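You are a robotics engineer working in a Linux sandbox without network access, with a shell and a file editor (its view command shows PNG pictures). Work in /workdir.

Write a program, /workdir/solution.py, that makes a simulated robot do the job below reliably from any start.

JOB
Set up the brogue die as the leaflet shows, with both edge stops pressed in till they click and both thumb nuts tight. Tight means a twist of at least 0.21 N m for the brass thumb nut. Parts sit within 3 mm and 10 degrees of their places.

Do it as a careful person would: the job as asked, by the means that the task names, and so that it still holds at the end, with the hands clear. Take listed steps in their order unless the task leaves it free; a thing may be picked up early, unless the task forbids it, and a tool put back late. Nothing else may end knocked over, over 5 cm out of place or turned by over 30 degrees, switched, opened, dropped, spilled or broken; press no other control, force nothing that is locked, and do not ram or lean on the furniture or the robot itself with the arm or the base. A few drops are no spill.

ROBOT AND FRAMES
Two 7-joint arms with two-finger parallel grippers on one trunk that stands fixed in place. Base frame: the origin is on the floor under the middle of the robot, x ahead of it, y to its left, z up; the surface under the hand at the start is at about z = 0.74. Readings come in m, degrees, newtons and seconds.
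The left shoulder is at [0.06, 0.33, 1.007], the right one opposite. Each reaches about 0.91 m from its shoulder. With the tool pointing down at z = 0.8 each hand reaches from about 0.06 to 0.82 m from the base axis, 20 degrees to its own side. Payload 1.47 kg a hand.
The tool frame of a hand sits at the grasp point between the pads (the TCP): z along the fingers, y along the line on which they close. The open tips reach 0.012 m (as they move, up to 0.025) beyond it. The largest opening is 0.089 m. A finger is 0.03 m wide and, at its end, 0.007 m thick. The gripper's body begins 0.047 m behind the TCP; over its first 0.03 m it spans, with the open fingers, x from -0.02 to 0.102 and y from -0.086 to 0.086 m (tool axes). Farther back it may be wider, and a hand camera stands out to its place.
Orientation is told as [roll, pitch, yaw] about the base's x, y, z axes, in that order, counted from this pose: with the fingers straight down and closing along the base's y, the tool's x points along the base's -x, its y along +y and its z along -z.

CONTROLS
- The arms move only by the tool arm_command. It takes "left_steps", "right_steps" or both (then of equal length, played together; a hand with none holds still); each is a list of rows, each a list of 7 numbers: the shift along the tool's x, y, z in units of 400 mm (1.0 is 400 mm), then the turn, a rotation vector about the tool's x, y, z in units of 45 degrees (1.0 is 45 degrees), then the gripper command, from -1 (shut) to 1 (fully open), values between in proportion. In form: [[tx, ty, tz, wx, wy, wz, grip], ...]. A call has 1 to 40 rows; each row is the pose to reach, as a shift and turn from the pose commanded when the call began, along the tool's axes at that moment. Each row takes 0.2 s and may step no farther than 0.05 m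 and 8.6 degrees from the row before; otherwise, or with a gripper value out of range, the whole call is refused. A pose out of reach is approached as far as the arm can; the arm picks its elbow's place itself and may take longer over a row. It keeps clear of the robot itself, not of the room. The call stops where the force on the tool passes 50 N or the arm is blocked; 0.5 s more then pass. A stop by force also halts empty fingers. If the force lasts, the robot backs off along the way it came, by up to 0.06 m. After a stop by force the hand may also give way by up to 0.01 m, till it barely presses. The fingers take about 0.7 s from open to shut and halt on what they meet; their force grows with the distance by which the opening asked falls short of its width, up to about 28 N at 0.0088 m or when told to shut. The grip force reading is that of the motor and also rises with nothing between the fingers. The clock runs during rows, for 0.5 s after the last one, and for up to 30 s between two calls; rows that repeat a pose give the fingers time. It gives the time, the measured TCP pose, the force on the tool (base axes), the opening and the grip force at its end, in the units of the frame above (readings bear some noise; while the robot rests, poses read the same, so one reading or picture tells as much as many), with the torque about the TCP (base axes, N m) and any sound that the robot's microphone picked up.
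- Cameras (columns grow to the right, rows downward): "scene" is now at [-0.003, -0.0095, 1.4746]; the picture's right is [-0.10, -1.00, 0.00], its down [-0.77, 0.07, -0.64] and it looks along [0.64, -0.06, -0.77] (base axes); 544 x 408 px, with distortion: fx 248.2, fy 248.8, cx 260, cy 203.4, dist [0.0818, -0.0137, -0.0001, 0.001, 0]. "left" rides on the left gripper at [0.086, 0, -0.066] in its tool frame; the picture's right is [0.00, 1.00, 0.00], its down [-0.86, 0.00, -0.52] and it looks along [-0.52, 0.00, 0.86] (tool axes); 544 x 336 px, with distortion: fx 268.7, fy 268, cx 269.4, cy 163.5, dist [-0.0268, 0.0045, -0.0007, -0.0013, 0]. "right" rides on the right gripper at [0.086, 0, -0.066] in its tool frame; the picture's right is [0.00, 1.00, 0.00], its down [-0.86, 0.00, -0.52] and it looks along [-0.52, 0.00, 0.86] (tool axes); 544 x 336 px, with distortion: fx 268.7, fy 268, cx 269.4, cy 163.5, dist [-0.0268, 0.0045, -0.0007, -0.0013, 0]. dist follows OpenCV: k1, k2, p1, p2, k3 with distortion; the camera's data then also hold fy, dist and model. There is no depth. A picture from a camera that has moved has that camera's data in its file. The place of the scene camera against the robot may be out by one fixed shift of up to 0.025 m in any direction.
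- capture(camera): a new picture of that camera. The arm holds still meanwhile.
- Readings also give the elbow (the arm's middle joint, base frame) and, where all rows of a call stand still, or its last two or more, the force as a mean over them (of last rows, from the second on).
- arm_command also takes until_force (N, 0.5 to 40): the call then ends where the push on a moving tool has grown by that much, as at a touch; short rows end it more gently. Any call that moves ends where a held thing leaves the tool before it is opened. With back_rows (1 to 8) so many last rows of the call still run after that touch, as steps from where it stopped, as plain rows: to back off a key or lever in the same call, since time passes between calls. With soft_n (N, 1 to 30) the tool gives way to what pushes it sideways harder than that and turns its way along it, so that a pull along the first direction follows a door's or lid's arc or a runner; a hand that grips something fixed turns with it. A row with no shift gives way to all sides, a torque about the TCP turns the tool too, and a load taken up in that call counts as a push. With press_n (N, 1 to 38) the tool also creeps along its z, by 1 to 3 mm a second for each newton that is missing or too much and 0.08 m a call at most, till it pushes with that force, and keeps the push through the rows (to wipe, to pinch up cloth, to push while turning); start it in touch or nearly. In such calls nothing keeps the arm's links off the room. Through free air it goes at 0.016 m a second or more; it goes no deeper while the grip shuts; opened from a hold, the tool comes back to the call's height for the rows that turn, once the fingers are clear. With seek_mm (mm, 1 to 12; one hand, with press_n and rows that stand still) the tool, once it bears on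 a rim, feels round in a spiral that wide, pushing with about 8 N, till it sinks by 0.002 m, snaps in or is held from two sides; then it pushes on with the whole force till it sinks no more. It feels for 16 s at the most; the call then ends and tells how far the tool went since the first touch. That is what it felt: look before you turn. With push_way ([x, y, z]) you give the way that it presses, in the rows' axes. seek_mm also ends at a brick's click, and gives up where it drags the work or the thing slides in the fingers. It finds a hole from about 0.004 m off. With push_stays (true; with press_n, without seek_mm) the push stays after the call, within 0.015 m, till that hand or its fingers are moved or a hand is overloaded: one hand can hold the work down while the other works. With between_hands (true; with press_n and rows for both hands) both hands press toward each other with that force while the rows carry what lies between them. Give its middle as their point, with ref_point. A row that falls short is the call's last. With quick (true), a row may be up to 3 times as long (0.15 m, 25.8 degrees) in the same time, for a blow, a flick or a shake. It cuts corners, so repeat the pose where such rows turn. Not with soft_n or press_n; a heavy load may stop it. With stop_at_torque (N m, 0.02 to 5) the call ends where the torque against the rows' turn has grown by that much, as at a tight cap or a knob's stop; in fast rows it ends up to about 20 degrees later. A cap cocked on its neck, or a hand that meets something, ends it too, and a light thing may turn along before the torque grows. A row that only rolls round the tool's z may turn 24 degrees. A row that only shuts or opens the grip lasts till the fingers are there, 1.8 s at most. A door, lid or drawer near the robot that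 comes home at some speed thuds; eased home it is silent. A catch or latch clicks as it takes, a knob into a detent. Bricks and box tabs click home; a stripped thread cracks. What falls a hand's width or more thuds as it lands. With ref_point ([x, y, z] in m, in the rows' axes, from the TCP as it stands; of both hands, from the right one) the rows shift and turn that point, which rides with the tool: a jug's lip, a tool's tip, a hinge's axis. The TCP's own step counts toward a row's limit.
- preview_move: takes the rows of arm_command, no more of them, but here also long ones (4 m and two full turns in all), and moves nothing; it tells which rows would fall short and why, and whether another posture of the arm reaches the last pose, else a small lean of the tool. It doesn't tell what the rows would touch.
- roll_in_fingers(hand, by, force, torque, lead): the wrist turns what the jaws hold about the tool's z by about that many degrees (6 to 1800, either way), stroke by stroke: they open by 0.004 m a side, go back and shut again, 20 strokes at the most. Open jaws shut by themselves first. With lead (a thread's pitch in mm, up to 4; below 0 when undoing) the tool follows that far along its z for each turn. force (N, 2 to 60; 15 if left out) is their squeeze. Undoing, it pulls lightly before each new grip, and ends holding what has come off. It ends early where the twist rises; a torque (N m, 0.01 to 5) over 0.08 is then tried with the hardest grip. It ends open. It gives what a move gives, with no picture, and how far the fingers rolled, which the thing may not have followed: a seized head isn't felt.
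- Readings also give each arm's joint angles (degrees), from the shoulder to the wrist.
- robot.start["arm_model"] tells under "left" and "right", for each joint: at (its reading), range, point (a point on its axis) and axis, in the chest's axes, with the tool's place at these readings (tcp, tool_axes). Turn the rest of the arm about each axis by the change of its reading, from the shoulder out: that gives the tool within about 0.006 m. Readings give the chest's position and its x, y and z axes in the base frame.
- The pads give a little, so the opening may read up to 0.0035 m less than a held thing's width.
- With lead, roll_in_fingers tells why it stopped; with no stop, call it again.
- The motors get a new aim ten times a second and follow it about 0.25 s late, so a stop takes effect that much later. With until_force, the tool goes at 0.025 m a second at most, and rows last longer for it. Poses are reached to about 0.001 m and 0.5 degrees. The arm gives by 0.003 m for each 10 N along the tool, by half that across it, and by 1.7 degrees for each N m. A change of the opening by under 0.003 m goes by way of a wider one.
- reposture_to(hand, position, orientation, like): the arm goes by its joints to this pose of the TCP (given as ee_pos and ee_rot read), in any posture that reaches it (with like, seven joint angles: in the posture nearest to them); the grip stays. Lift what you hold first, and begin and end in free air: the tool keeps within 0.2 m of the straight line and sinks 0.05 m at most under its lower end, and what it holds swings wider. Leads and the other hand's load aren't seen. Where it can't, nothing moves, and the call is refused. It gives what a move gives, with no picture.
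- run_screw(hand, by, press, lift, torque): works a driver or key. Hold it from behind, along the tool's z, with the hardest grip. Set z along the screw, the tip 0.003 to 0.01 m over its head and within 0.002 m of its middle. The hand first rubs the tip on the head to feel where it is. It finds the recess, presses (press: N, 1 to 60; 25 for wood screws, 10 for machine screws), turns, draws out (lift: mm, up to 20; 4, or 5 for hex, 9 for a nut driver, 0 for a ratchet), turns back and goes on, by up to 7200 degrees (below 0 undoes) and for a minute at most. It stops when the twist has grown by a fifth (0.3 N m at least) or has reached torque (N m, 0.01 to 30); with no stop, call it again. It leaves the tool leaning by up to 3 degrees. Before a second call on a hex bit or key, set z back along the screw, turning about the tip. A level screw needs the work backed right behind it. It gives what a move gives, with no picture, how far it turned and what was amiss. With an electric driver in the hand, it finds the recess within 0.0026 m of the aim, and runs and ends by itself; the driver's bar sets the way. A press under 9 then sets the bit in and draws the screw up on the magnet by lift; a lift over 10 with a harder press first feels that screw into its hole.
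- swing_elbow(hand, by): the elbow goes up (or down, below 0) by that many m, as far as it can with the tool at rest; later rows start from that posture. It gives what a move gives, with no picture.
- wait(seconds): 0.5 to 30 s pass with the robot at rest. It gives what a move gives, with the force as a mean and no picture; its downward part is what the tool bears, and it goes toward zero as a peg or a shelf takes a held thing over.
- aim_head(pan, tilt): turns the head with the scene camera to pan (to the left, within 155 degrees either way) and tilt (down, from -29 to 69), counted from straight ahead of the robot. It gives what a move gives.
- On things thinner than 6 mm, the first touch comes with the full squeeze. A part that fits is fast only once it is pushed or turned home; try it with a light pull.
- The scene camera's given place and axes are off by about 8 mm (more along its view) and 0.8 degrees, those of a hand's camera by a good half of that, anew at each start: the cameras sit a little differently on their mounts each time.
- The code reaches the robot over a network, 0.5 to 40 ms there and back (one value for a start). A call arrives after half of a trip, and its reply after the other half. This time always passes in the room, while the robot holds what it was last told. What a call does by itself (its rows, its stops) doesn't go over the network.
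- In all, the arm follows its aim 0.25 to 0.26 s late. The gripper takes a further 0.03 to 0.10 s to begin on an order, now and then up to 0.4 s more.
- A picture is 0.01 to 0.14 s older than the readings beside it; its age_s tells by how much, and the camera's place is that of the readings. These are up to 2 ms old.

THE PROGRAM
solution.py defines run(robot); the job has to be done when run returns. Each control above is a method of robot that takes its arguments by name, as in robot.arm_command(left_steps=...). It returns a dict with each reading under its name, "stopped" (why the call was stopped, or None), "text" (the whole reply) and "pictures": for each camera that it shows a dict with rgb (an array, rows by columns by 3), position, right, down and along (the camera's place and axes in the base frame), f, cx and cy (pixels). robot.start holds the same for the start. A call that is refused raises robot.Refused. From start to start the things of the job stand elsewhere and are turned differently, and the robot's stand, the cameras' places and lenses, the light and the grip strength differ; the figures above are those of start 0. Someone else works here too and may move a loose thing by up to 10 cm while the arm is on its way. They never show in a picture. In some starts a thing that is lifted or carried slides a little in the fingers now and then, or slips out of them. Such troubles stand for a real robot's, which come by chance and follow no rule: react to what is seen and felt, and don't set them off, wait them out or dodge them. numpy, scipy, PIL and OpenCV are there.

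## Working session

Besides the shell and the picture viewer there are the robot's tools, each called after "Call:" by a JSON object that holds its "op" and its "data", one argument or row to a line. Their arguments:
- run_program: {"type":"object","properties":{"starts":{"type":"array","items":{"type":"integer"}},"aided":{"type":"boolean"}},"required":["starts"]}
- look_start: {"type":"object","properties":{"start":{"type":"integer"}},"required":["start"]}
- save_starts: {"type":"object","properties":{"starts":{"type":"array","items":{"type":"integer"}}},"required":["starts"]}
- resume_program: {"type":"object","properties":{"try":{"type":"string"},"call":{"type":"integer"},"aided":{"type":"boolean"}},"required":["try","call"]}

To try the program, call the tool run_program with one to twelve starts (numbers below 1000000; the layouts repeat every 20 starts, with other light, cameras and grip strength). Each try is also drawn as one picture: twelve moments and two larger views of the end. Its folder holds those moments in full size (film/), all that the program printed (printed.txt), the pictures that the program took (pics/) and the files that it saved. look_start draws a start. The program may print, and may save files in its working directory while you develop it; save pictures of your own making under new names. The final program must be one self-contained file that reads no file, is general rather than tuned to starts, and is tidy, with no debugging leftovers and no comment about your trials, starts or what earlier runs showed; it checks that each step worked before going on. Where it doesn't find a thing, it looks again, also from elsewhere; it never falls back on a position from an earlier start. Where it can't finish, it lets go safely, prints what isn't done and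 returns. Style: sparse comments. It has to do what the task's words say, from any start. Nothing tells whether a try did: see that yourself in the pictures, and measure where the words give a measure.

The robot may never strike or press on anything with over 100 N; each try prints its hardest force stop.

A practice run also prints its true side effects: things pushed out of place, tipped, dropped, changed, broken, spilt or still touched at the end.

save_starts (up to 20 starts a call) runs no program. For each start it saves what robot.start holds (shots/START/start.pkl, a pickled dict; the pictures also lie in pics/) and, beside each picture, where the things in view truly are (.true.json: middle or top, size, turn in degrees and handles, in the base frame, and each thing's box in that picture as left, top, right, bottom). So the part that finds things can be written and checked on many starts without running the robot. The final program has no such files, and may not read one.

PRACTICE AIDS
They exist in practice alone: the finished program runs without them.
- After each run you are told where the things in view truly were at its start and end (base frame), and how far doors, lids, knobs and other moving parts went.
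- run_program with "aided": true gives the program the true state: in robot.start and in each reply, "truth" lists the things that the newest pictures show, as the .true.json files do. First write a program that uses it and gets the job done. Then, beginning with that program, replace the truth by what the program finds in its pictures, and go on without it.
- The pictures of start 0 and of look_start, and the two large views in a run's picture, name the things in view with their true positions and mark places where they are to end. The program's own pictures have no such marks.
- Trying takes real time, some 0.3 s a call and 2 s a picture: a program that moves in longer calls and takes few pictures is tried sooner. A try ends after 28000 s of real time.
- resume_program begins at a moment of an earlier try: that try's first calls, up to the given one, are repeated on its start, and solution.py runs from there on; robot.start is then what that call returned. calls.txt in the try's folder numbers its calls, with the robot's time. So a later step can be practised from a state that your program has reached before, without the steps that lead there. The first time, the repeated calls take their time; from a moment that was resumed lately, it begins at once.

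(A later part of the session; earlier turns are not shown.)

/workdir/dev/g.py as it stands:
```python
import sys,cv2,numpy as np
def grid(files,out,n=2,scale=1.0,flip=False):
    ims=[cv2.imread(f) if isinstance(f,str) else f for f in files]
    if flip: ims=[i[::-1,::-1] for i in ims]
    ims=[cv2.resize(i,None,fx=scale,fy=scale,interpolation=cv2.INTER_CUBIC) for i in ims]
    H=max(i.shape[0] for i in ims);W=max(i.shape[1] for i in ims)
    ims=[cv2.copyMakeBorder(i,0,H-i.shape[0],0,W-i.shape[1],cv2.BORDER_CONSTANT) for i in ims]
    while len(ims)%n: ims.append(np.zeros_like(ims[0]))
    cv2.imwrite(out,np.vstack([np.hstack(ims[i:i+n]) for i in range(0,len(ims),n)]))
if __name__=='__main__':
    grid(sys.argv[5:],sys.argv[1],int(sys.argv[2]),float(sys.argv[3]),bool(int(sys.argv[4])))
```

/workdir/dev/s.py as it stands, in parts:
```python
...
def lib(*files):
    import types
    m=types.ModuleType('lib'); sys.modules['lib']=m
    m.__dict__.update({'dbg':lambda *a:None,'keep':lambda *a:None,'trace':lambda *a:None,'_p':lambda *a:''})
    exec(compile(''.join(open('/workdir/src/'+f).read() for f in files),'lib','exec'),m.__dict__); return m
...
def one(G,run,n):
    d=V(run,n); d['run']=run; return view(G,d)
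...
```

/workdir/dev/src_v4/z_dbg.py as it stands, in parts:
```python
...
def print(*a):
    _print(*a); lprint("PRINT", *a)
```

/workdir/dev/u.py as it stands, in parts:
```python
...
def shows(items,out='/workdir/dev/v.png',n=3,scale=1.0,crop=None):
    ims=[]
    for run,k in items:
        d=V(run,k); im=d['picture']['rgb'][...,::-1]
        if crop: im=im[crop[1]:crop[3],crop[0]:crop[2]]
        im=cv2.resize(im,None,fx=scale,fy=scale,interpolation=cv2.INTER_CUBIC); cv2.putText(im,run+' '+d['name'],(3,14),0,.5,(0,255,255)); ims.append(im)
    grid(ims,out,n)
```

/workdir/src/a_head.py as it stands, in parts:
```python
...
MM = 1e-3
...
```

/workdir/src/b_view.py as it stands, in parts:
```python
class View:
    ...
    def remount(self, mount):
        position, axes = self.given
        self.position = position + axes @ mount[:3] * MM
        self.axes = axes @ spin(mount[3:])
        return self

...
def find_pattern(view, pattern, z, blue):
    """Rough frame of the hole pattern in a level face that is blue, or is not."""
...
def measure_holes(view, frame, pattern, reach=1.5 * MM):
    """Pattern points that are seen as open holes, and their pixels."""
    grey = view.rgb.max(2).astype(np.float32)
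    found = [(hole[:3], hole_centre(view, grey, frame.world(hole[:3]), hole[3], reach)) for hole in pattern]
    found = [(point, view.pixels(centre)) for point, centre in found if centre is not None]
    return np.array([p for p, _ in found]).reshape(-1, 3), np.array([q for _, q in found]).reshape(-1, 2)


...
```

Call:
{"op": "run_program", "data": {
  "starts": [60,61,62,63,64,65,66,67,68,69],
  "aided": false
}}

```text
start 60: the program ran to its end; ended at 1386 s after 516 calls; force stops 0; side effects: none; picture: runs/021_start60/film.png
truly, at the start (base frame, m): large punch middle [0.54, 0.244, 0.778], turned -90.0 degrees; large punch middle [0.595, 0.2, 0.778], turned -90.0 degrees; large punch middle [0.65, 0.288, 0.778], turned -90.0 degrees; large punch middle [0.65, 0.156, 0.778], turned -90.0 degrees; small punch middle [0.54, 0.288, 0.778], turned -90.0 degrees; small punch middle [0.54, 0.2, 0.778], turned -90.0 degrees; small punch middle [0.595, 0.244, 0.778], turned -90.0 degrees; small punch middle [0.595, 0.156, 0.778], turned -90.0 degrees; small punch middle [0.65, 0.244, 0.778], turned -90.0 degrees; small punch middle [0.65, 0.2, 0.778], turned -90.0 degrees; diamond punch middle [0.54, 0.156, 0.778], turned -90.0 degrees; diamond punch middle [0.595, 0.288, 0.778], turned -90.0 degrees; blue stripper plate middle [0.515, -0.03, 0.768], turned -90.0 degrees; red rubber spring middle [0.482, -0.297, 0.768], turned 78.0 degrees; red rubber spring middle [0.728, -0.355, 0.768], turned 1.0 degrees; brass thumb nut middle [0.515, -0.194, 0.762], turned 61.0 degrees
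truly, at the end (base frame, m): large punch middle [0.635, 0.036, 0.786], turned -101.0 degrees; large punch middle [0.635, -0.008, 0.786], turned -80.0 degrees; small punch middle [0.648, 0.014, 0.786], turned -143.0 degrees; small punch middle [0.622, 0.014, 0.786], turned -89.0 degrees; small punch middle [0.622, -0.03, 0.786], turned -138.0 degrees; diamond punch middle [0.635, 0.058, 0.786], turned -135.0 degrees; blue stripper plate middle [0.634, -0.03, 0.808], turned -90.0 degrees; brass thumb nut middle [0.635, 0.086, 0.82], turned -23.0 degrees; yellow edge stop middle [0.672, 0.036, 0.792], turned -90.0 degrees; brass thumb nut middle [0.634, -0.146, 0.82], turned -14.0 degrees; black heel top piece middle [0.508, -0.457, 0.759], turned 0.0 degrees; orange heel lift middle [0.503, -0.538, 0.758], turned 0.0 degrees; left-foot cork filler middle [0.614, -0.456, 0.757], turned 0.0 degrees; cream heel lift middle [0.583, -0.538, 0.758], turned 0.0 degrees; left-foot parts board middle [0.625, -0.556, 0.747], turned -90.0 degrees; red heel lift middle [0.668, -0.538, 0.758], turned 0.0 degrees
The die is set up: punches in, edge stops clicked, plate on its springs, thumb nuts tight.

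start 61: the program ran to its end; ended at 303 s after 144 calls; force stops 0; side effects: none; picture: runs/021_start61/film.png
truly, at the start (base frame, m): large punch middle [0.54, 0.244, 0.778], turned -90.0 degrees; large punch middle [0.595, 0.2, 0.778], turned -90.0 degrees; large punch middle [0.65, 0.288, 0.778], turned -90.0 degrees; large punch middle [0.65, 0.156, 0.778], turned -90.0 degrees; small punch middle [0.54, 0.288, 0.778], turned -90.0 degrees; small punch middle [0.54, 0.2, 0.778], turned -90.0 degrees; small punch middle [0.595, 0.244, 0.778], turned -90.0 degrees; small punch middle [0.595, 0.156, 0.778], turned -90.0 degrees; small punch middle [0.65, 0.244, 0.778], turned -90.0 degrees; small punch middle [0.65, 0.2, 0.778], turned -90.0 degrees; diamond punch middle [0.54, 0.156, 0.778], turned -90.0 degrees; diamond punch middle [0.595, 0.288, 0.778], turned -90.0 degrees; blue stripper plate middle [0.515, -0.03, 0.768], turned -90.0 degrees; red rubber spring middle [0.443, -0.161, 0.754], turned -163.0 degrees; red rubber spring middle [0.713, -0.368, 0.768], turned 124.0 degrees; brass thumb nut middle [0.555, -0.211, 0.762], turned 135.0 degrees
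truly, at the end (base frame, m): large punch middle [0.54, 0.244, 0.778], turned -90.0 degrees; large punch middle [0.595, 0.2, 0.778], turned -90.0 degrees; large punch middle [0.65, 0.288, 0.778], turned -90.0 degrees; large punch middle [0.65, 0.156, 0.778], turned -90.0 degrees; small punch middle [0.54, 0.288, 0.778], turned -90.0 degrees; small punch middle [0.54, 0.2, 0.778], turned -90.0 degrees; small punch middle [0.595, 0.244, 0.778], turned -90.0 degrees; small punch middle [0.595, 0.156, 0.778], turned -90.0 degrees; small punch middle [0.65, 0.244, 0.778], turned -90.0 degrees; small punch middle [0.65, 0.2, 0.778], turned -90.0 degrees; diamond punch middle [0.54, 0.156, 0.778], turned -90.0 degrees; diamond punch middle [0.595, 0.288, 0.778], turned -90.0 degrees; blue stripper plate middle [0.515, -0.03, 0.768], turned -90.0 degrees; red rubber spring middle [0.443, -0.161, 0.754], turned -163.0 degrees; red rubber spring middle [0.713, -0.368, 0.768], turned 124.0 degrees; brass thumb nut middle [0.555, -0.211, 0.762], turned 135.0 degrees
Stopped: the die was not found. Not done: small punch, large punch, diamond punch, edge stop, spring, stripper plate, thumb nut, tightening the thumb nuts.

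start 62: the program ran to its end; ended at 1405 s after 498 calls; force stops 0; side effects: none; picture: runs/021_start62/film.png
truly, at the start (base frame, m): large punch middle [0.54, 0.244, 0.778], turned -90.0 degrees; large punch middle [0.595, 0.2, 0.778], turned -90.0 degrees; large punch middle [0.65, 0.288, 0.778], turned -90.0 degrees; large punch middle [0.65, 0.156, 0.778], turned -90.0 degrees; small punch middle [0.54, 0.288, 0.778], turned -90.0 degrees; small punch middle [0.54, 0.2, 0.778], turned -90.0 degrees; small punch middle [0.595, 0.244, 0.778], turned -90.0 degrees; small punch middle [0.595, 0.156, 0.778], turned -90.0 degrees; small punch middle [0.65, 0.244, 0.778], turned -90.0 degrees; small punch middle [0.65, 0.2, 0.778], turned -90.0 degrees; diamond punch middle [0.54, 0.156, 0.778], turned -90.0 degrees; diamond punch middle [0.595, 0.288, 0.778], turned -90.0 degrees; blue stripper plate middle [0.515, -0.03, 0.768], turned -90.0 degrees; red rubber spring middle [0.722, 0.003, 0.768], turned -29.0 degrees; red rubber spring middle [0.473, -0.308, 0.768], turned 30.0 degrees; brass thumb nut middle [0.559, -0.375, 0.762], turned -126.0 degrees
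truly, at the end (base frame, m): large punch middle [0.635, 0.036, 0.786], turned -90.0 degrees; large punch middle [0.635, -0.008, 0.786], turned -79.0 degrees; small punch middle [0.648, -0.03, 0.786], turned -135.0 degrees; small punch middle [0.647, 0.014, 0.786], turned -128.0 degrees; small punch middle [0.621, 0.014, 0.786], turned -91.0 degrees; small punch middle [0.622, -0.03, 0.786], turned -124.0 degrees; diamond punch middle [0.635, 0.058, 0.786], turned -135.0 degrees; blue stripper plate middle [0.634, -0.03, 0.808], turned -90.0 degrees; brass thumb nut middle [0.635, -0.146, 0.82], turned -81.0 degrees; yellow edge stop middle [0.672, 0.036, 0.792], turned -90.0 degrees; brass thumb nut middle [0.635, 0.086, 0.82], turned 5.0 degrees; black heel top piece middle [0.508, -0.457, 0.759], turned 0.0 degrees; orange heel lift middle [0.503, -0.538, 0.758], turned 0.0 degrees; left-foot cork filler middle [0.614, -0.456, 0.757], turned 0.0 degrees; cream heel lift middle [0.583, -0.538, 0.758], turned 0.0 degrees; left-foot parts board middle [0.625, -0.556, 0.747], turned -90.0 degrees
The die is set up: punches in, edge stops clicked, plate on its springs, thumb nuts tight.

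start 63: the program ran to its end; ended at 642 s after 328 calls; force stops 0; side effects: none; picture: runs/021_start63/film.png
truly, at the start (base frame, m): large punch middle [0.59, 0.194, 0.778], turned -90.0 degrees; large punch middle [0.645, 0.15, 0.778], turned -90.0 degrees; large punch middle [0.7, 0.238, 0.778], turned -90.0 degrees; large punch middle [0.7, 0.106, 0.778], turned -90.0 degrees; small punch middle [0.59, 0.238, 0.778], turned -90.0 degrees; small punch middle [0.59, 0.15, 0.778], turned -90.0 degrees; small punch middle [0.645, 0.194, 0.778], turned -90.0 degrees; small punch middle [0.645, 0.106, 0.778], turned -90.0 degrees; small punch middle [0.7, 0.194, 0.778], turned -90.0 degrees; small punch middle [0.7, 0.15, 0.778], turned -90.0 degrees; diamond punch middle [0.59, 0.106, 0.778], turned -90.0 degrees; diamond punch middle [0.645, 0.238, 0.778], turned -90.0 degrees; blue stripper plate middle [0.565, -0.08, 0.768], turned -90.0 degrees; red rubber spring middle [0.527, -0.429, 0.768], turned 66.0 degrees; red rubber spring middle [0.813, -0.248, 0.768], turned 92.0 degrees; brass thumb nut middle [0.489, -0.225, 0.748], turned -103.0 degrees
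truly, at the end (base frame, m): large punch middle [0.477, 0.078, 0.764], turned -144.0 degrees; large punch middle [0.645, 0.15, 0.778], turned -90.0 degrees; large punch middle [0.7, 0.238, 0.778], turned -90.0 degrees; large punch middle [0.7, 0.106, 0.778], turned -90.0 degrees; small punch middle [0.698, -0.079, 0.786], turned -124.0 degrees; small punch middle [0.698, -0.124, 0.786], turned -135.0 degrees; small punch middle [0.672, -0.124, 0.786], turned -136.0 degrees; small punch middle [0.698, -0.036, 0.786], turned -124.0 degrees; small punch middle [0.672, -0.036, 0.786], turned -100.0 degrees; small punch middle [0.672, -0.08, 0.786], turned -134.0 degrees; diamond punch middle [0.59, 0.106, 0.778], turned -90.0 degrees; diamond punch middle [0.645, 0.238, 0.778], turned -90.0 degrees; blue stripper plate middle [0.435, -0.001, 0.744], turned -90.0 degrees; red rubber spring middle [0.527, -0.429, 0.768], turned 66.0 degrees; red rubber spring middle [0.813, -0.248, 0.768], turned 92.0 degrees; brass thumb nut middle [0.489, -0.225, 0.748], turned -103.0 degrees
large punch: it slipped out of the fingers; looking again
Stopped: a large punch was not found. Not done: large punch, diamond punch, edge stop, spring, stripper plate, thumb nut, tightening the thumb nuts.

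start 64: the program ran to its end; ended at 1377 s after 491 calls; force stops 0; side effects: none; picture: runs/021_start64/film.png
truly, at the start (base frame, m): large punch middle [0.59, 0.194, 0.778], turned -90.0 degrees; large punch middle [0.645, 0.15, 0.778], turned -90.0 degrees; large punch middle [0.7, 0.238, 0.778], turned -90.0 degrees; large punch middle [0.7, 0.106, 0.778], turned -90.0 degrees; small punch middle [0.59, 0.238, 0.778], turned -90.0 degrees; small punch middle [0.59, 0.15, 0.778], turned -90.0 degrees; small punch middle [0.645, 0.194, 0.778], turned -90.0 degrees; small punch middle [0.645, 0.106, 0.778], turned -90.0 degrees; small punch middle [0.7, 0.194, 0.778], turned -90.0 degrees; small punch middle [0.7, 0.15, 0.778], turned -90.0 degrees; diamond punch middle [0.59, 0.106, 0.778], turned -90.0 degrees; diamond punch middle [0.645, 0.238, 0.778], turned -90.0 degrees; blue stripper plate middle [0.565, -0.08, 0.768], turned -90.0 degrees; red rubber spring middle [0.788, -0.347, 0.768], turned 161.0 degrees; red rubber spring middle [0.576, -0.436, 0.768], turned 18.0 degrees; brass thumb nut middle [0.703, -0.463, 0.748], turned 51.0 degrees
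truly, at the end (base frame, m): large punch middle [0.685, -0.013, 0.786], turned -78.0 degrees; large punch middle [0.684, -0.058, 0.786], turned -78.0 degrees; small punch middle [0.697, -0.079, 0.786], turned -145.0 degrees; small punch middle [0.697, -0.035, 0.786], turned -124.0 degrees; small punch middle [0.671, -0.035, 0.786], turned -90.0 degrees; small punch middle [0.672, -0.08, 0.786], turned -135.0 degrees; diamond punch middle [0.685, 0.008, 0.786], turned -135.0 degrees; blue stripper plate middle [0.684, -0.08, 0.808], turned -90.0 degrees; brass thumb nut middle [0.684, -0.196, 0.82], turned 125.0 degrees; yellow edge stop middle [0.722, -0.014, 0.792], turned -90.0 degrees; brass thumb nut middle [0.685, 0.036, 0.82], turned -92.0 degrees; black heel top piece middle [0.558, -0.507, 0.759], turned 0.0 degrees; orange heel lift middle [0.553, -0.588, 0.758], turned 0.0 degrees; left-foot cork filler middle [0.664, -0.506, 0.757], turned 0.0 degrees; cream heel lift middle [0.633, -0.588, 0.758], turned 0.0 degrees
The die is set up: punches in, edge stops clicked, plate on its springs, thumb nuts tight.

start 65: the program ran to its end; ended at 1351 s after 470 calls; force stops 0; side effects: none; picture: runs/021_start65/film.png
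truly, at the start (base frame, m): large punch middle [0.54, 0.244, 0.778], turned -90.0 degrees; large punch middle [0.595, 0.2, 0.778], turned -90.0 degrees; large punch middle [0.65, 0.288, 0.778], turned -90.0 degrees; large punch middle [0.65, 0.156, 0.778], turned -90.0 degrees; small punch middle [0.54, 0.288, 0.778], turned -90.0 degrees; small punch middle [0.54, 0.2, 0.778], turned -90.0 degrees; small punch middle [0.595, 0.244, 0.778], turned -90.0 degrees; small punch middle [0.595, 0.156, 0.778], turned -90.0 degrees; small punch middle [0.65, 0.244, 0.778], turned -90.0 degrees; small punch middle [0.65, 0.2, 0.778], turned -90.0 degrees; diamond punch middle [0.54, 0.156, 0.778], turned -90.0 degrees; diamond punch middle [0.595, 0.288, 0.778], turned -90.0 degrees; blue stripper plate middle [0.515, -0.03, 0.768], turned -90.0 degrees; red rubber spring middle [0.713, -0.274, 0.768], turned 153.0 degrees; red rubber spring middle [0.496, -0.189, 0.768], turned -78.0 degrees; brass thumb nut middle [0.757, -0.151, 0.762], turned 91.0 degrees
truly, at the end (base frame, m): large punch middle [0.635, 0.036, 0.786], turned -90.0 degrees; large punch middle [0.635, -0.008, 0.786], turned -79.0 degrees; small punch middle [0.648, -0.03, 0.786], turned -146.0 degrees; small punch middle [0.648, 0.014, 0.786], turned -135.0 degrees; small punch middle [0.622, 0.015, 0.786], turned -79.0 degrees; small punch middle [0.622, -0.03, 0.786], turned -136.0 degrees; diamond punch middle [0.636, 0.058, 0.786], turned -135.0 degrees; blue stripper plate middle [0.635, -0.029, 0.808], turned -90.0 degrees; brass thumb nut middle [0.635, -0.146, 0.82], turned 80.0 degrees; yellow edge stop middle [0.672, 0.036, 0.792], turned -90.0 degrees; brass thumb nut middle [0.635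, 0.086, 0.82], turned -53.0 degrees; black heel top piece middle [0.508, -0.457, 0.759], turned 0.0 degrees; orange heel lift middle [0.503, -0.538, 0.758], turned 0.0 degrees; left-foot cork filler middle [0.614, -0.456, 0.757], turned 0.0 degrees; cream heel lift middle [0.583, -0.538, 0.758], turned 0.0 degrees; left-foot parts board middle [0.625, -0.556, 0.747], turned -90.0 degrees
The die is set up: punches in, edge stops clicked, plate on its springs, thumb nuts tight.

start 66: the program ran to its end; ended at 230 s after 98 calls; force stops 0; side effects: none; picture: runs/021_start66/film.png
truly, at the start (base frame, m): large punch middle [0.59, 0.244, 0.778], turned -90.0 degrees; large punch middle [0.645, 0.2, 0.778], turned -90.0 degrees; large punch middle [0.7, 0.288, 0.778], turned -90.0 degrees; large punch middle [0.7, 0.156, 0.778], turned -90.0 degrees; small punch middle [0.59, 0.288, 0.778], turned -90.0 degrees; small punch middle [0.59, 0.2, 0.778], turned -90.0 degrees; small punch middle [0.645, 0.244, 0.778], turned -90.0 degrees; small punch middle [0.645, 0.156, 0.778], turned -90.0 degrees; small punch middle [0.7, 0.244, 0.778], turned -90.0 degrees; small punch middle [0.7, 0.2, 0.778], turned -90.0 degrees; diamond punch middle [0.59, 0.156, 0.778], turned -90.0 degrees; diamond punch middle [0.645, 0.288, 0.778], turned -90.0 degrees; blue stripper plate middle [0.565, -0.03, 0.768], turned -90.0 degrees; red rubber spring middle [0.491, -0.116, 0.754], turned 43.0 degrees; red rubber spring middle [0.494, -0.363, 0.754], turned 140.0 degrees; brass thumb nut middle [0.771, -0.237, 0.762], turned -2.0 degrees
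truly, at the end (base frame, m): large punch middle [0.59, 0.244, 0.778], turned -90.0 degrees; large punch middle [0.645, 0.2, 0.778], turned -90.0 degrees; large punch middle [0.7, 0.288, 0.778], turned -90.0 degrees; large punch middle [0.7, 0.156, 0.778], turned -90.0 degrees; small punch middle [0.59, 0.288, 0.778], turned -90.0 degrees; small punch middle [0.59, 0.2, 0.778], turned -90.0 degrees; small punch middle [0.645, 0.244, 0.778], turned -90.0 degrees; small punch middle [0.645, 0.156, 0.778], turned -90.0 degrees; small punch middle [0.7, 0.244, 0.778], turned -90.0 degrees; small punch middle [0.7, 0.2, 0.778], turned -90.0 degrees; diamond punch middle [0.59, 0.156, 0.778], turned -90.0 degrees; diamond punch middle [0.645, 0.288, 0.778], turned -90.0 degrees; blue stripper plate middle [0.565, -0.03, 0.768], turned -90.0 degrees; red rubber spring middle [0.491, -0.116, 0.754], turned 43.0 degrees; red rubber spring middle [0.494, -0.363, 0.754], turned 140.0 degrees; brass thumb nut middle [0.771, -0.237, 0.762], turned -2.0 degrees
Stopped: the die was not found. Not done: small punch, large punch, diamond punch, edge stop, spring, stripper plate, thumb nut, tightening the thumb nuts.

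start 67: the program ran to its end; ended at 1401 s after 522 calls; force stops 0; side effects: none; picture: runs/021_start67/film.png
truly, at the start (base frame, m): large punch middle [0.54, 0.244, 0.778], turned -90.0 degrees; large punch middle [0.595, 0.2, 0.778], turned -90.0 degrees; large punch middle [0.65, 0.288, 0.778], turned -90.0 degrees; large punch middle [0.65, 0.156, 0.778], turned -90.0 degrees; small punch middle [0.54, 0.288, 0.778], turned -90.0 degrees; small punch middle [0.54, 0.2, 0.778], turned -90.0 degrees; small punch middle [0.595, 0.244, 0.778], turned -90.0 degrees; small punch middle [0.595, 0.156, 0.778], turned -90.0 degrees; small punch middle [0.65, 0.244, 0.778], turned -90.0 degrees; small punch middle [0.65, 0.2, 0.778], turned -90.0 degrees; diamond punch middle [0.54, 0.156, 0.778], turned -90.0 degrees; diamond punch middle [0.595, 0.288, 0.778], turned -90.0 degrees; blue stripper plate middle [0.515, -0.03, 0.768], turned -90.0 degrees; red rubber spring middle [0.735, -0.3, 0.768], turned 123.0 degrees; red rubber spring middle [0.756, -0.168, 0.768], turned 64.0 degrees; brass thumb nut middle [0.738, -0.008, 0.762], turned 130.0 degrees
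truly, at the end (base frame, m): large punch middle [0.635, 0.036, 0.786], turned -81.0 degrees; large punch middle [0.635, -0.008, 0.786], turned -79.0 degrees; small punch middle [0.647, -0.03, 0.786], turned -147.0 degrees; small punch middle [0.648, 0.014, 0.786], turned -133.0 degrees; small punch middle [0.622, 0.014, 0.786], turned -90.0 degrees; small punch middle [0.622, -0.03, 0.786], turned -140.0 degrees; diamond punch middle [0.635, 0.058, 0.786], turned -135.0 degrees; blue stripper plate middle [0.634, -0.029, 0.808], turned -90.0 degrees; brass thumb nut middle [0.635, 0.086, 0.82], turned 134.0 degrees; yellow edge stop middle [0.672, 0.036, 0.792], turned -90.0 degrees; brass thumb nut middle [0.634, -0.146, 0.82], turned 99.0 degrees; black heel top piece middle [0.507, -0.457, 0.759], turned 0.0 degrees; orange heel lift middle [0.503, -0.538, 0.758], turned 0.0 degrees; left-foot cork filler middle [0.613, -0.457, 0.757], turned 0.0 degrees; cream heel lift middle [0.583, -0.538, 0.758], turned 0.0 degrees; left-foot parts board middle [0.625, -0.557, 0.747], turned -90.0 degrees
The die is set up: punches in, edge stops clicked, plate on its springs, thumb nuts tight.

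start 68: the program ran to its end; ended at 1354 s after 527 calls; force stops 0; side effects: none; picture: runs/021_start68/film.png
truly, at the start (base frame, m): large punch middle [0.59, 0.194, 0.778], turned -90.0 degrees; large punch middle [0.645, 0.15, 0.778], turned -90.0 degrees; large punch middle [0.7, 0.238, 0.778], turned -90.0 degrees; large punch middle [0.7, 0.106, 0.778], turned -90.0 degrees; small punch middle [0.59, 0.238, 0.778], turned -90.0 degrees; small punch middle [0.59, 0.15, 0.778], turned -90.0 degrees; small punch middle [0.645, 0.194, 0.778], turned -90.0 degrees; small punch middle [0.645, 0.106, 0.778], turned -90.0 degrees; small punch middle [0.7, 0.194, 0.778], turned -90.0 degrees; small punch middle [0.7, 0.15, 0.778], turned -90.0 degrees; diamond punch middle [0.59, 0.106, 0.778], turned -90.0 degrees; diamond punch middle [0.645, 0.238, 0.778], turned -90.0 degrees; blue stripper plate middle [0.565, -0.08, 0.768], turned -90.0 degrees; red rubber spring middle [0.764, -0.079, 0.768], turned -113.0 degrees; red rubber spring middle [0.608, -0.265, 0.768], turned 94.0 degrees; brass thumb nut middle [0.526, -0.311, 0.762], turned 41.0 degrees
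truly, at the end (base frame, m): large punch middle [0.685, -0.013, 0.786], turned -77.0 degrees; large punch middle [0.685, -0.058, 0.786], turned -79.0 degrees; small punch middle [0.697, -0.08, 0.786], turned -134.0 degrees; small punch middle [0.697, -0.036, 0.786], turned -124.0 degrees; small punch middle [0.672, -0.035, 0.786], turned -101.0 degrees; small punch middle [0.671, -0.079, 0.786], turned -124.0 degrees; diamond punch middle [0.684, 0.008, 0.786], turned -135.0 degrees; blue stripper plate middle [0.684, -0.079, 0.808], turned -90.0 degrees; brass thumb nut middle [0.685, 0.036, 0.82], turned 113.0 degrees; yellow edge stop middle [0.721, -0.014, 0.792], turned -90.0 degrees; brass thumb nut middle [0.684, -0.196, 0.82], turned -27.0 degrees; black heel top piece middle [0.558, -0.507, 0.759], turned 0.0 degrees; orange heel lift middle [0.553, -0.588, 0.758], turned 0.0 degrees; left-foot cork filler middle [0.664, -0.506, 0.757], turned 0.0 degrees; cream heel lift middle [0.633, -0.588, 0.758], turned 0.0 degrees
The die is set up: punches in, edge stops clicked, plate on its springs, thumb nuts tight.

start 69: the program ran to its end; ended at 1406 s after 502 calls; force stops 0; side effects: none; picture: runs/021_start69/film.png
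truly, at the start (base frame, m): large punch middle [0.54, 0.294, 0.778], turned -90.0 degrees; large punch middle [0.595, 0.25, 0.778], turned -90.0 degrees; large punch middle [0.65, 0.338, 0.778], turned -90.0 degrees; large punch middle [0.65, 0.206, 0.778], turned -90.0 degrees; small punch middle [0.54, 0.338, 0.778], turned -90.0 degrees; small punch middle [0.54, 0.25, 0.778], turned -90.0 degrees; small punch middle [0.595, 0.294, 0.778], turned -90.0 degrees; small punch middle [0.595, 0.206, 0.778], turned -90.0 degrees; small punch middle [0.65, 0.294, 0.778], turned -90.0 degrees; small punch middle [0.65, 0.25, 0.778], turned -90.0 degrees; diamond punch middle [0.54, 0.206, 0.778], turned -90.0 degrees; diamond punch middle [0.595, 0.338, 0.778], turned -90.0 degrees; blue stripper plate middle [0.515, 0.02, 0.768], turned -90.0 degrees; red rubber spring middle [0.786, -0.307, 0.751], turned 93.0 degrees; red rubber spring middle [0.706, -0.335, 0.768], turned 68.0 degrees; brass thumb nut middle [0.448, 0.04, 0.748], turned 57.0 degrees
truly, at the end (base frame, m): large punch middle [0.635, 0.086, 0.786], turned -90.0 degrees; large punch middle [0.635, 0.042, 0.786], turned -78.0 degrees; small punch middle [0.648, 0.064, 0.786], turned -124.0 degrees; small punch middle [0.622, 0.063, 0.786], turned -79.0 degrees; small punch middle [0.622, 0.02, 0.786], turned -79.0 degrees; diamond punch middle [0.635, 0.108, 0.786], turned -135.0 degrees; blue stripper plate middle [0.634, 0.02, 0.808], turned -90.0 degrees; brass thumb nut middle [0.635, 0.136, 0.82], turned -164.0 degrees; yellow edge stop middle [0.672, 0.086, 0.792], turned -104.0 degrees; brass thumb nut middle [0.635, -0.096, 0.82], turned 121.0 degrees; black heel top piece middle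 [0.508, -0.407, 0.759], turned 0.0 degrees; orange heel lift middle [0.503, -0.488, 0.758], turned 0.0 degrees; cream heel lift middle [0.583, -0.488, 0.758], turned 0.0 degrees; left-foot cork filler middle [0.614, -0.406, 0.757], turned 0.0 degrees; left-foot parts board middle [0.625, -0.506, 0.747], turned -90.0 degrees; red heel lift middle [0.668, -0.488, 0.758], turned 0.0 degrees
The die is set up: punches in, edge stops clicked, plate on its springs, thumb nuts tight.
```

```bash
cd /workdir; for s in 61 66; do echo == $s; grep -v "^    [0-9]" runs/021_start$s/log.txt | tr '\n' ';' | cut -c1-1500; echo; done; cat dev/s.py dev/u.py
```

```text
== 61
    pic 001 survey;    pic 002 cal;    pic 003 cal;    pic 004 cal;    pic 005 cal;    pic 006 cal;    pic 007 cal;    pic 008 survey;    pic 009 cal;    pic 010 cal;    pic 011 cal;    pic 012 cal;    pic 013 cal;    pic 014 cal;    pic 015 survey;    pic 016 cal;    pic 017 cal;    pic 018 cal;    pic 019 cal;    pic 020 cal;    pic 021 cal;    pic 022 survey;    pic 023 cal;    pic 024 cal;    pic 025 cal;    pic 026 cal;    pic 027 cal;    pic 028 cal;    pic 029 survey;    pic 030 cal;    pic 031 cal;    pic 032 cal;    pic 033 cal;    pic 034 cal;    pic 035 cal;    pic 036 survey;    pic 037 cal;    pic 038 cal;    pic 039 cal;    pic 040 cal;    pic 041 cal;    pic 042 cal;PRINT Stopped: the die was not found. Not done: small punch, large punch, diamond punch, edge stop, spring, stripper plate, thumb nut, tightening the thumb nuts.;

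== 66
    pic 001 survey;    pic 002 cal;    pic 003 cal;    pic 004 cal;    pic 005 cal;    pic 006 cal;    pic 007 cal;  # mount [-1.06  0.6  10.05 -0.51  0.38  0.04] [(array([684.87, -30.18, 775.83]), np.float64(-0.12)), (array([564.92, -29.88, 772.04]), np.float64(-0.17))] med 0.044 144 jit 0.26;    pic 008 survey;    pic 009 cal;    pic 010 cal;    pic 011 cal;    pic 012 cal;    pic 013 cal;    pic 014 cal;    pic 015 survey;    pic 016 cal;    pic 017 cal;    pic 018 cal;    pic 019 cal;    pic 020 cal;    pic 021 cal;    pic 022 survey;    pic 023 cal;    pic 024 cal;    pic 025 cal;    pic 026 cal;    pic 027 cal;    pic 028 cal;    pic 029 survey;    pic 030 survey;    pic 031 survey;PRINT Stopped: the die was not found. Not done: small punch, large punch, diamond punch, edge stop, spring, stripper plate, thumb nut, tightening the thumb nuts.;

import sys,glob,re,pickle,numpy as np,cv2
sys.path.insert(0,'/workdir/dev')
from u import V,shows,grid
def lib(*files):
    import types
    m=types.ModuleType('lib'); sys.modules['lib']=m
    m.__dict__.update({'dbg':lambda *a:None,'keep':lambda *a:None,'trace':lambda *a:None,'_p':lambda *a:''})
    exec(compile(''.join(open('/workdir/src/'+f).read() for f in files),'lib','exec'),m.__dict__); return m
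def pics(run,name='*'):
    for f in sorted(glob.glob(f'/workdir/runs/{run}/v*_{name}.pkl')):
        d=pickle.load(open(f,'rb')); d['picture']['rgb']=cv2.imdecode(d['picture']['rgb'],1); d['name']=f.split('/')[-1][:-4]; d['run']=f.split('/')[-2]; yield d
def runs(p): return sorted([f.split('/')[-1] for f in glob.glob(f'/workdir/runs/{p}_start*')],key=lambda s:int(s.split('start')[1]))
_wood={}
def view(G,d):
    v=G.View(d['picture'],G.Frame(*d['pose']),d['camera'],d['mount'],d['width'],d['wood']); v.d=d
    v.die=d['die'] and G.Frame(*d['die'])
    if v.wood is None and v.die:
        k=d['run'],d['side']
        if k not in _wood:
            _wood[k]=G.wood_colour([G.View(e['picture'],G.Frame(*e['pose']),e['camera'],d['mount'],e['width'],None) for e in pics(d['run'],'cal') if e['side']==d['side']],v.die)
        v.wood=_wood[k]
    return v
def views(G,run,name='*'):
    return [view(G,d) for d in pics(run,name)]
def one(G,run,n):
    d=V(run,n); d['run']=run; return view(G,d)
def crop(G,v,part,size=60,k=4,sunk=0,extra=None):
    x,y=v.pixels(part.middle); out=[]
    m=G.likeness(v,part.kind.colour if part.kind is not G.PLATE else 'red')
    for im in (v.rgb[...,::-1].copy(),cv2.cvtColor((m*255*(1 if extra is None else .4+.6*extra)).astype(np.uint8),cv2.COLOR_GRAY2BGR)):
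        c=cv2.resize(cv2.getRectSubPix(im,(size,size),(float(x),float(y))),None,fx=k,fy=k,interpolation=cv2.INTER_CUBIC)
        P=G.outline(part.kind,part.middle[None],part.frame.axes[:,2][None],v.position,sunk)[0][0]
        for p in (v.pixels(P)-[x,y])*k+size*k/2-.5: cv2.circle(c,tuple(int(round(t)) for t in p),1,(0,255,0),-1)
        out.append(c)
    return out
import pickle,numpy as np,cv2,sys
sys.path.insert(0,'/workdir/dev')
from g import grid
from base import rot
def load(f):
    r=pickle.load(open(f,'rb')); c=list(r['pictures'])[0]; p=r['pictures'][c]
    return r,c,p
def bgr(f): return np.ascontiguousarray(load(f)[2]['rgb'][...,::-1])
from scipy.spatial.transform import Rotation as Rot
from scipy.optimize import least_squares
class Cam:
    def __init__(s,p,corr=np.zeros(6)):
        s.p=p; s.rgb=p['rgb']
        R=np.array([p['right'],p['down'],p['along']],float).T
        u,_,v=np.linalg.svd(R); s.R0=u@v; s.t0=np.array(p['position'],float)
        s.K=np.array([[p['f'],0,p['cx']],[0,p['fy'],p['cy']],[0,0,1.]]); s.d=np.array(p['dist'],float)
        s.set(corr)
    def set(s,c):
        s.R=s.R0@Rot.from_rotvec(c[3:6]).as_matrix(); s.t=s.t0+s.R0@c[:3]; return s
    def proj(s,P):
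        P=np.asarray(P,float); q=(P-s.t)@s.R; x=q[...,0]/q[...,2]; y=q[...,1]/q[...,2]
        k1,k2,p1,p2,k3=s.d; r=x*x+y*y; f=1+r*(k1+r*(k2+r*k3))
        return np.stack([s.K[0,0]*(x*f+2*p1*x*y+p2*(r+2*x*x))+s.K[0,2], s.K[1,1]*(y*f+p1*(r+2*y*y)+2*p2*x*y)+s.K[1,2]],-1)
    def ray(s,uv):
        n=cv2.undistortPoints(np.asarray(uv,float).reshape(-1,1,2),s.K,s.d).reshape(-1,2)
        return np.c_[n,np.ones(len(n))]@s.R.T
    def hit(s,uv,z):
        d=s.ray(uv); return s.t+d*((z-s.t[2])/d[:,2:3])
    def ortho(s,x0,x1,y0,y1,z,res=0.0005):
        X,Y=np.meshgrid(np.arange(x1,x0,-res),np.arange(y1,y0,-res),indexing='ij')
        uv=s.proj(np.stack([X,Y,np.full_like(X,z)],-1)).astype(np.float32)
        return cv2.remap(s.rgb,uv[...,0],uv[...,1],cv2.INTER_CUBIC),X,Y
import glob
def V(run,n):
    f=glob.glob(f'/workdir/runs/{run if '_' in run else run+'*'}/v{n:03d}_*.pkl')[0]; d=pickle.load(open(f,'rb')); d['picture']['rgb']=cv2.imdecode(d['picture']['rgb'],1); d['name']=f.split('/')[-1][:-4]; return d
def show(run,ns,out='/workdir/dev/v.png',n=3,scale=1.0,crop=None,flip=False):
    ims=[]
    for k in ns:
        d=V(run,k); im=d['picture']['rgb'][...,::-1]
        if crop: im=im[crop[1]:crop[3],crop[0]:crop[2]]
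        if flip: im=im[::-1,::-1]
        im=cv2.resize(im,None,fx=scale,fy=scale,interpolation=cv2.INTER_CUBIC); cv2.putText(im,d['name'],(3,14),0,.5,(0,255,255)); ims.append(im)
    grid(ims,out,n)

def shows(items,out='/workdir/dev/v.png',n=3,scale=1.0,crop=None):
    ims=[]
    for run,k in items:
        d=V(run,k); im=d['picture']['rgb'][...,::-1]
        if crop: im=im[crop[1]:crop[3],crop[0]:crop[2]]
        im=cv2.resize(im,None,fx=scale,fy=scale,interpolation=cv2.INTER_CUBIC); cv2.putText(im,run+' '+d['name'],(3,14),0,.5,(0,255,255)); ims.append(im)
    grid(ims,out,n)
```

```bash
cd /workdir/dev; python -c "
from u import *
shows([('021_start61',k) for k in (1,2,4)]+[('021_start66',k) for k in (1,8,9)]+[('021_start66',k) for k in (11,29,30)])"
```

```text
(no output)
```

View /workdir/dev/v.png

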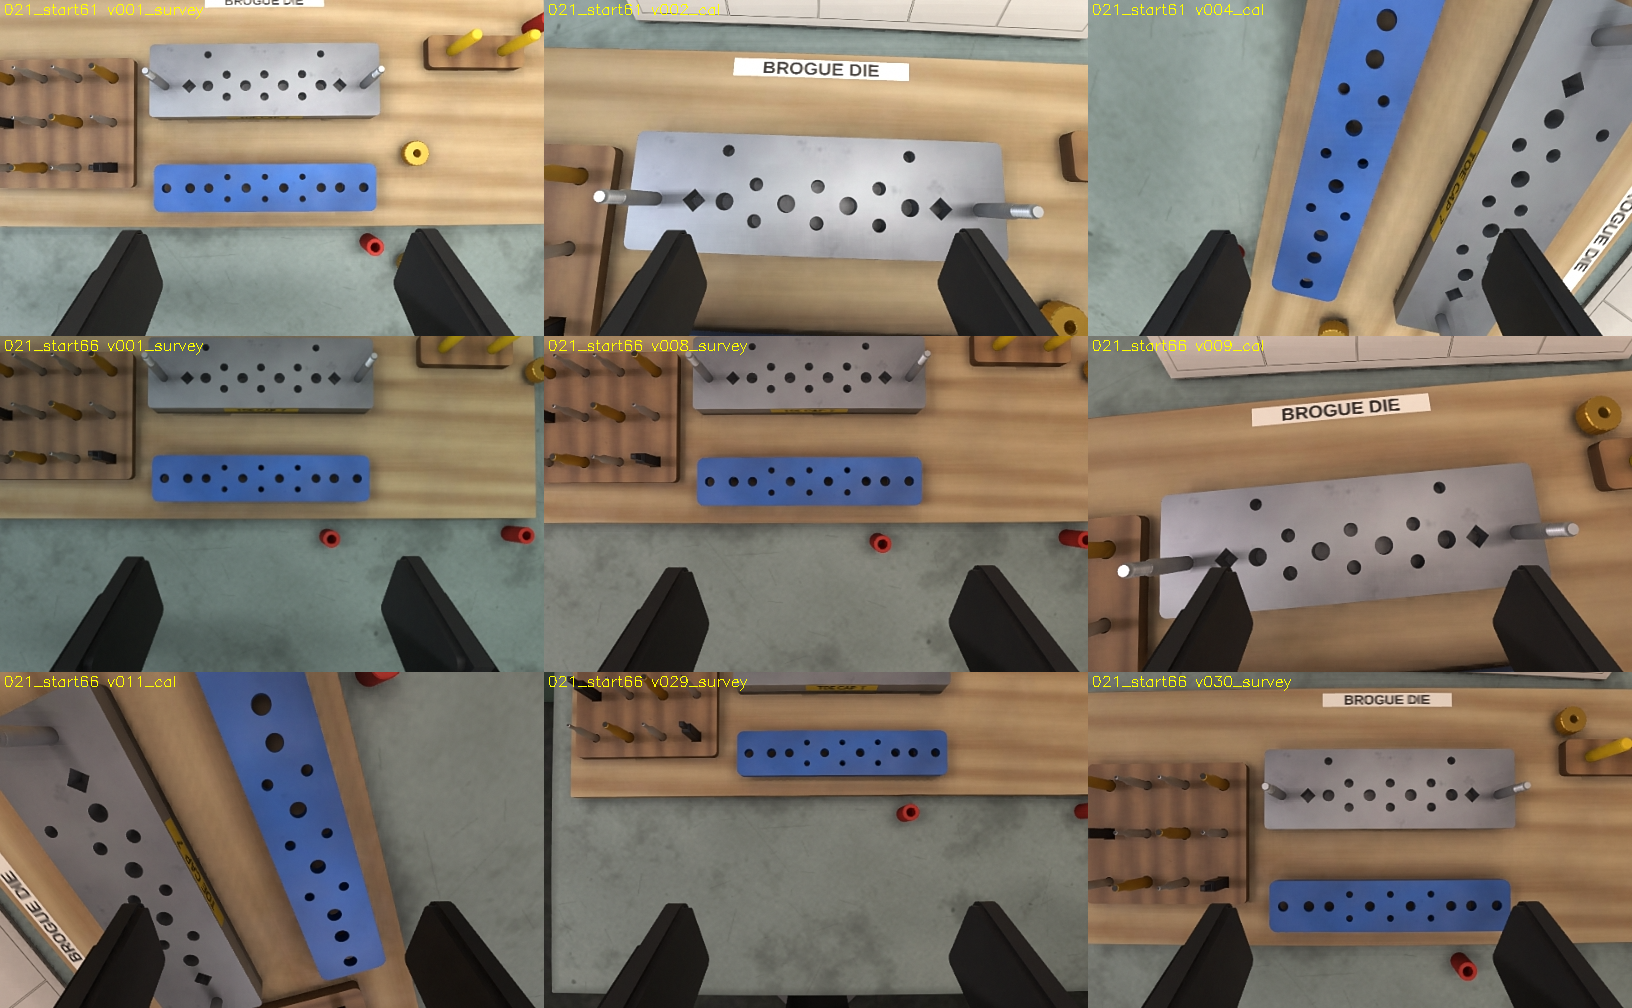

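```bash
cd /workdir/dev; cat > t22.py <<'EOF'
from s import *
G=lib('a_head.py','b_view.py','c_sight.py','d_arm.py','e_plan.py'); MM=1e-3
for run,first in (('021_start61',1),('021_start66',8),('021_start66',1)):
    vs=[one(G,run,k) for k in range(first,first+7)]
    for v in vs: v.remount(np.zeros(6))
    print(run,first)
    for v in vs:
        for pat,z,b in ((G.DIE_PATTERN,.776,False),(G.PLATE_PATTERN,.772,True)):
            f=G.find_pattern(v,pat,z,b)
            print('  ',v.d['name'],b,f and (np.round(f.origin*1e3,1),round(f.yaw,1),len(G.measure_holes(v,f,pat,2*MM)[0])),end='')
        print()
EOF
python t22.py; grep -h "# mount" ../runs/0{1[6-9],2*}_start*/log.txt | cut -c10-50 | tr -d '[](' | awk '{printf "%s %s %s | ",$1,$2,$3}'
```

```text
021_start61 1
   v001_survey False (array([638.8, -31. , 776. ]), np.float64(0.4), 12)   v001_survey True (array([512.9, -31.8, 772. ]), np.float64(0.2), 12)
   v002_cal False None   v002_cal True None
   v003_cal False None   v003_cal True None
   v004_cal False None   v004_cal True None
   v005_cal False None   v005_cal True None
   v006_cal False None   v006_cal True None
   v007_cal False None   v007_cal True None
021_start66 8
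   v008_survey False (array([692.7, -36.7, 776. ]), np.float64(0.6), 12)   v008_survey True (array([565.2, -37.4, 772. ]), np.float64(0.2), 12)
   v009_cal False None   v009_cal True None
   v010_cal False None   v010_cal True None
   v011_cal False None   v011_cal True None
   v012_cal False None   v012_cal True None
   v013_cal False None   v013_cal True None
   v014_cal False None   v014_cal True None
021_start66 1
   v001_survey False (array([693.4, -28.8, 776. ]), np.float64(-0.1), 12)   v001_survey True (array([569.1, -28.7, 772. ]), np.float64(-0.6), 14)
   v002_cal False (array([685.5, -30.2, 776. ]), np.float64(-0.1), 12)   v002_cal True None
   v003_cal False (array([686.4, -29.4, 776. ]), np.float64(-0.3), 11)   v003_cal True None
   v004_cal False (array([688.5, -27.6, 776. ]), np.float64(0.3), 10)   v004_cal True (array([563.1, -27.4, 772. ]), np.float64(-0.3), 12)
   v005_cal False None   v005_cal True (array([567.1, -27.3, 772. ]), np.float64(-0.1), 12)
   v006_cal False (array([691.7, -29.6, 776. ]), np.float64(-0.2), 11)   v006_cal True (array([565.7, -29.8, 772. ]), np.float64(-0.2), 12)
   v007_cal False (array([688. , -32.3, 776. ]), np.float64(-0.0), 12)   v007_cal True (array([562.9, -31.9, 772. ]), np.float64(-0.3), 13)
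1.29 3.84 6.57 | -3.85 -1.8 12.05 | -3.51 -0.27 -5.02 | -2.89 1.61 9.72 | 0.25 -0.05 -11.23 | 1.23 0.47 0.64 | -0.43 0.47 5.88 | -1.49 -0.25 -8.63 | -4.4 -3.81 8.11 | -2.48 6.86 -1.55 | 2.03 1.79 2.59 | -2.23 0.77 6.83 | -5.2 -1.45 -3.68 | 2.45 -0.71 12.79 | 4.58 -3.12 4.57 | -0.93 -1.16 9.25 | 1.49 -0.09 8.33 | 4.59 -1.76 1.54 | 4.44 -1.85 0.18 | 3.53 -3.21 -9.52 | -0.14 -1.46 2.77 | 3.81 2.49 4.53 | 0.95 1.15 -0.33 | -1.88 0.77 0.18 | -2.34 1.21 -10.99 | 2.17 0.14 3.4 | -6.46 -2.22 1.94 | 0.87 3.03 6.27 | 1.48 -0.21 8.24 | 0.54 1.35 3.9 | -4.28 1.17 -1.51 | 0.59 3.16 -3.38 | 1.97 -1.49 -5.1 | -4.81 -2.81 -2.49 | -1.2 -0.84 -3.19 | 1.97 4.59 -0.99 | 8.75 -2.85 5.39 | -2.12 2.45 3.59 | 4.62 3.9 -3.28 | -3.33 -0.89 3.96 | -0.14 3.1 0.07 | 6.72 -5.71 -1.47 | -1.99 4.26 -6.27 | 5.96 -1.52 -2.53 | 6.44 0.12 2.51 | -0.37 -0.34 -0.89 | -1.06 0.6 10.05 | -0.73 3.63 5.38 | 0.91 -3.04 -6.51 | -2.83 0.58 5.31 | 4.74 -2.61 3.65 | -2.11 -3.33 5.02 | -2.79 1.57 1.12 | 
```

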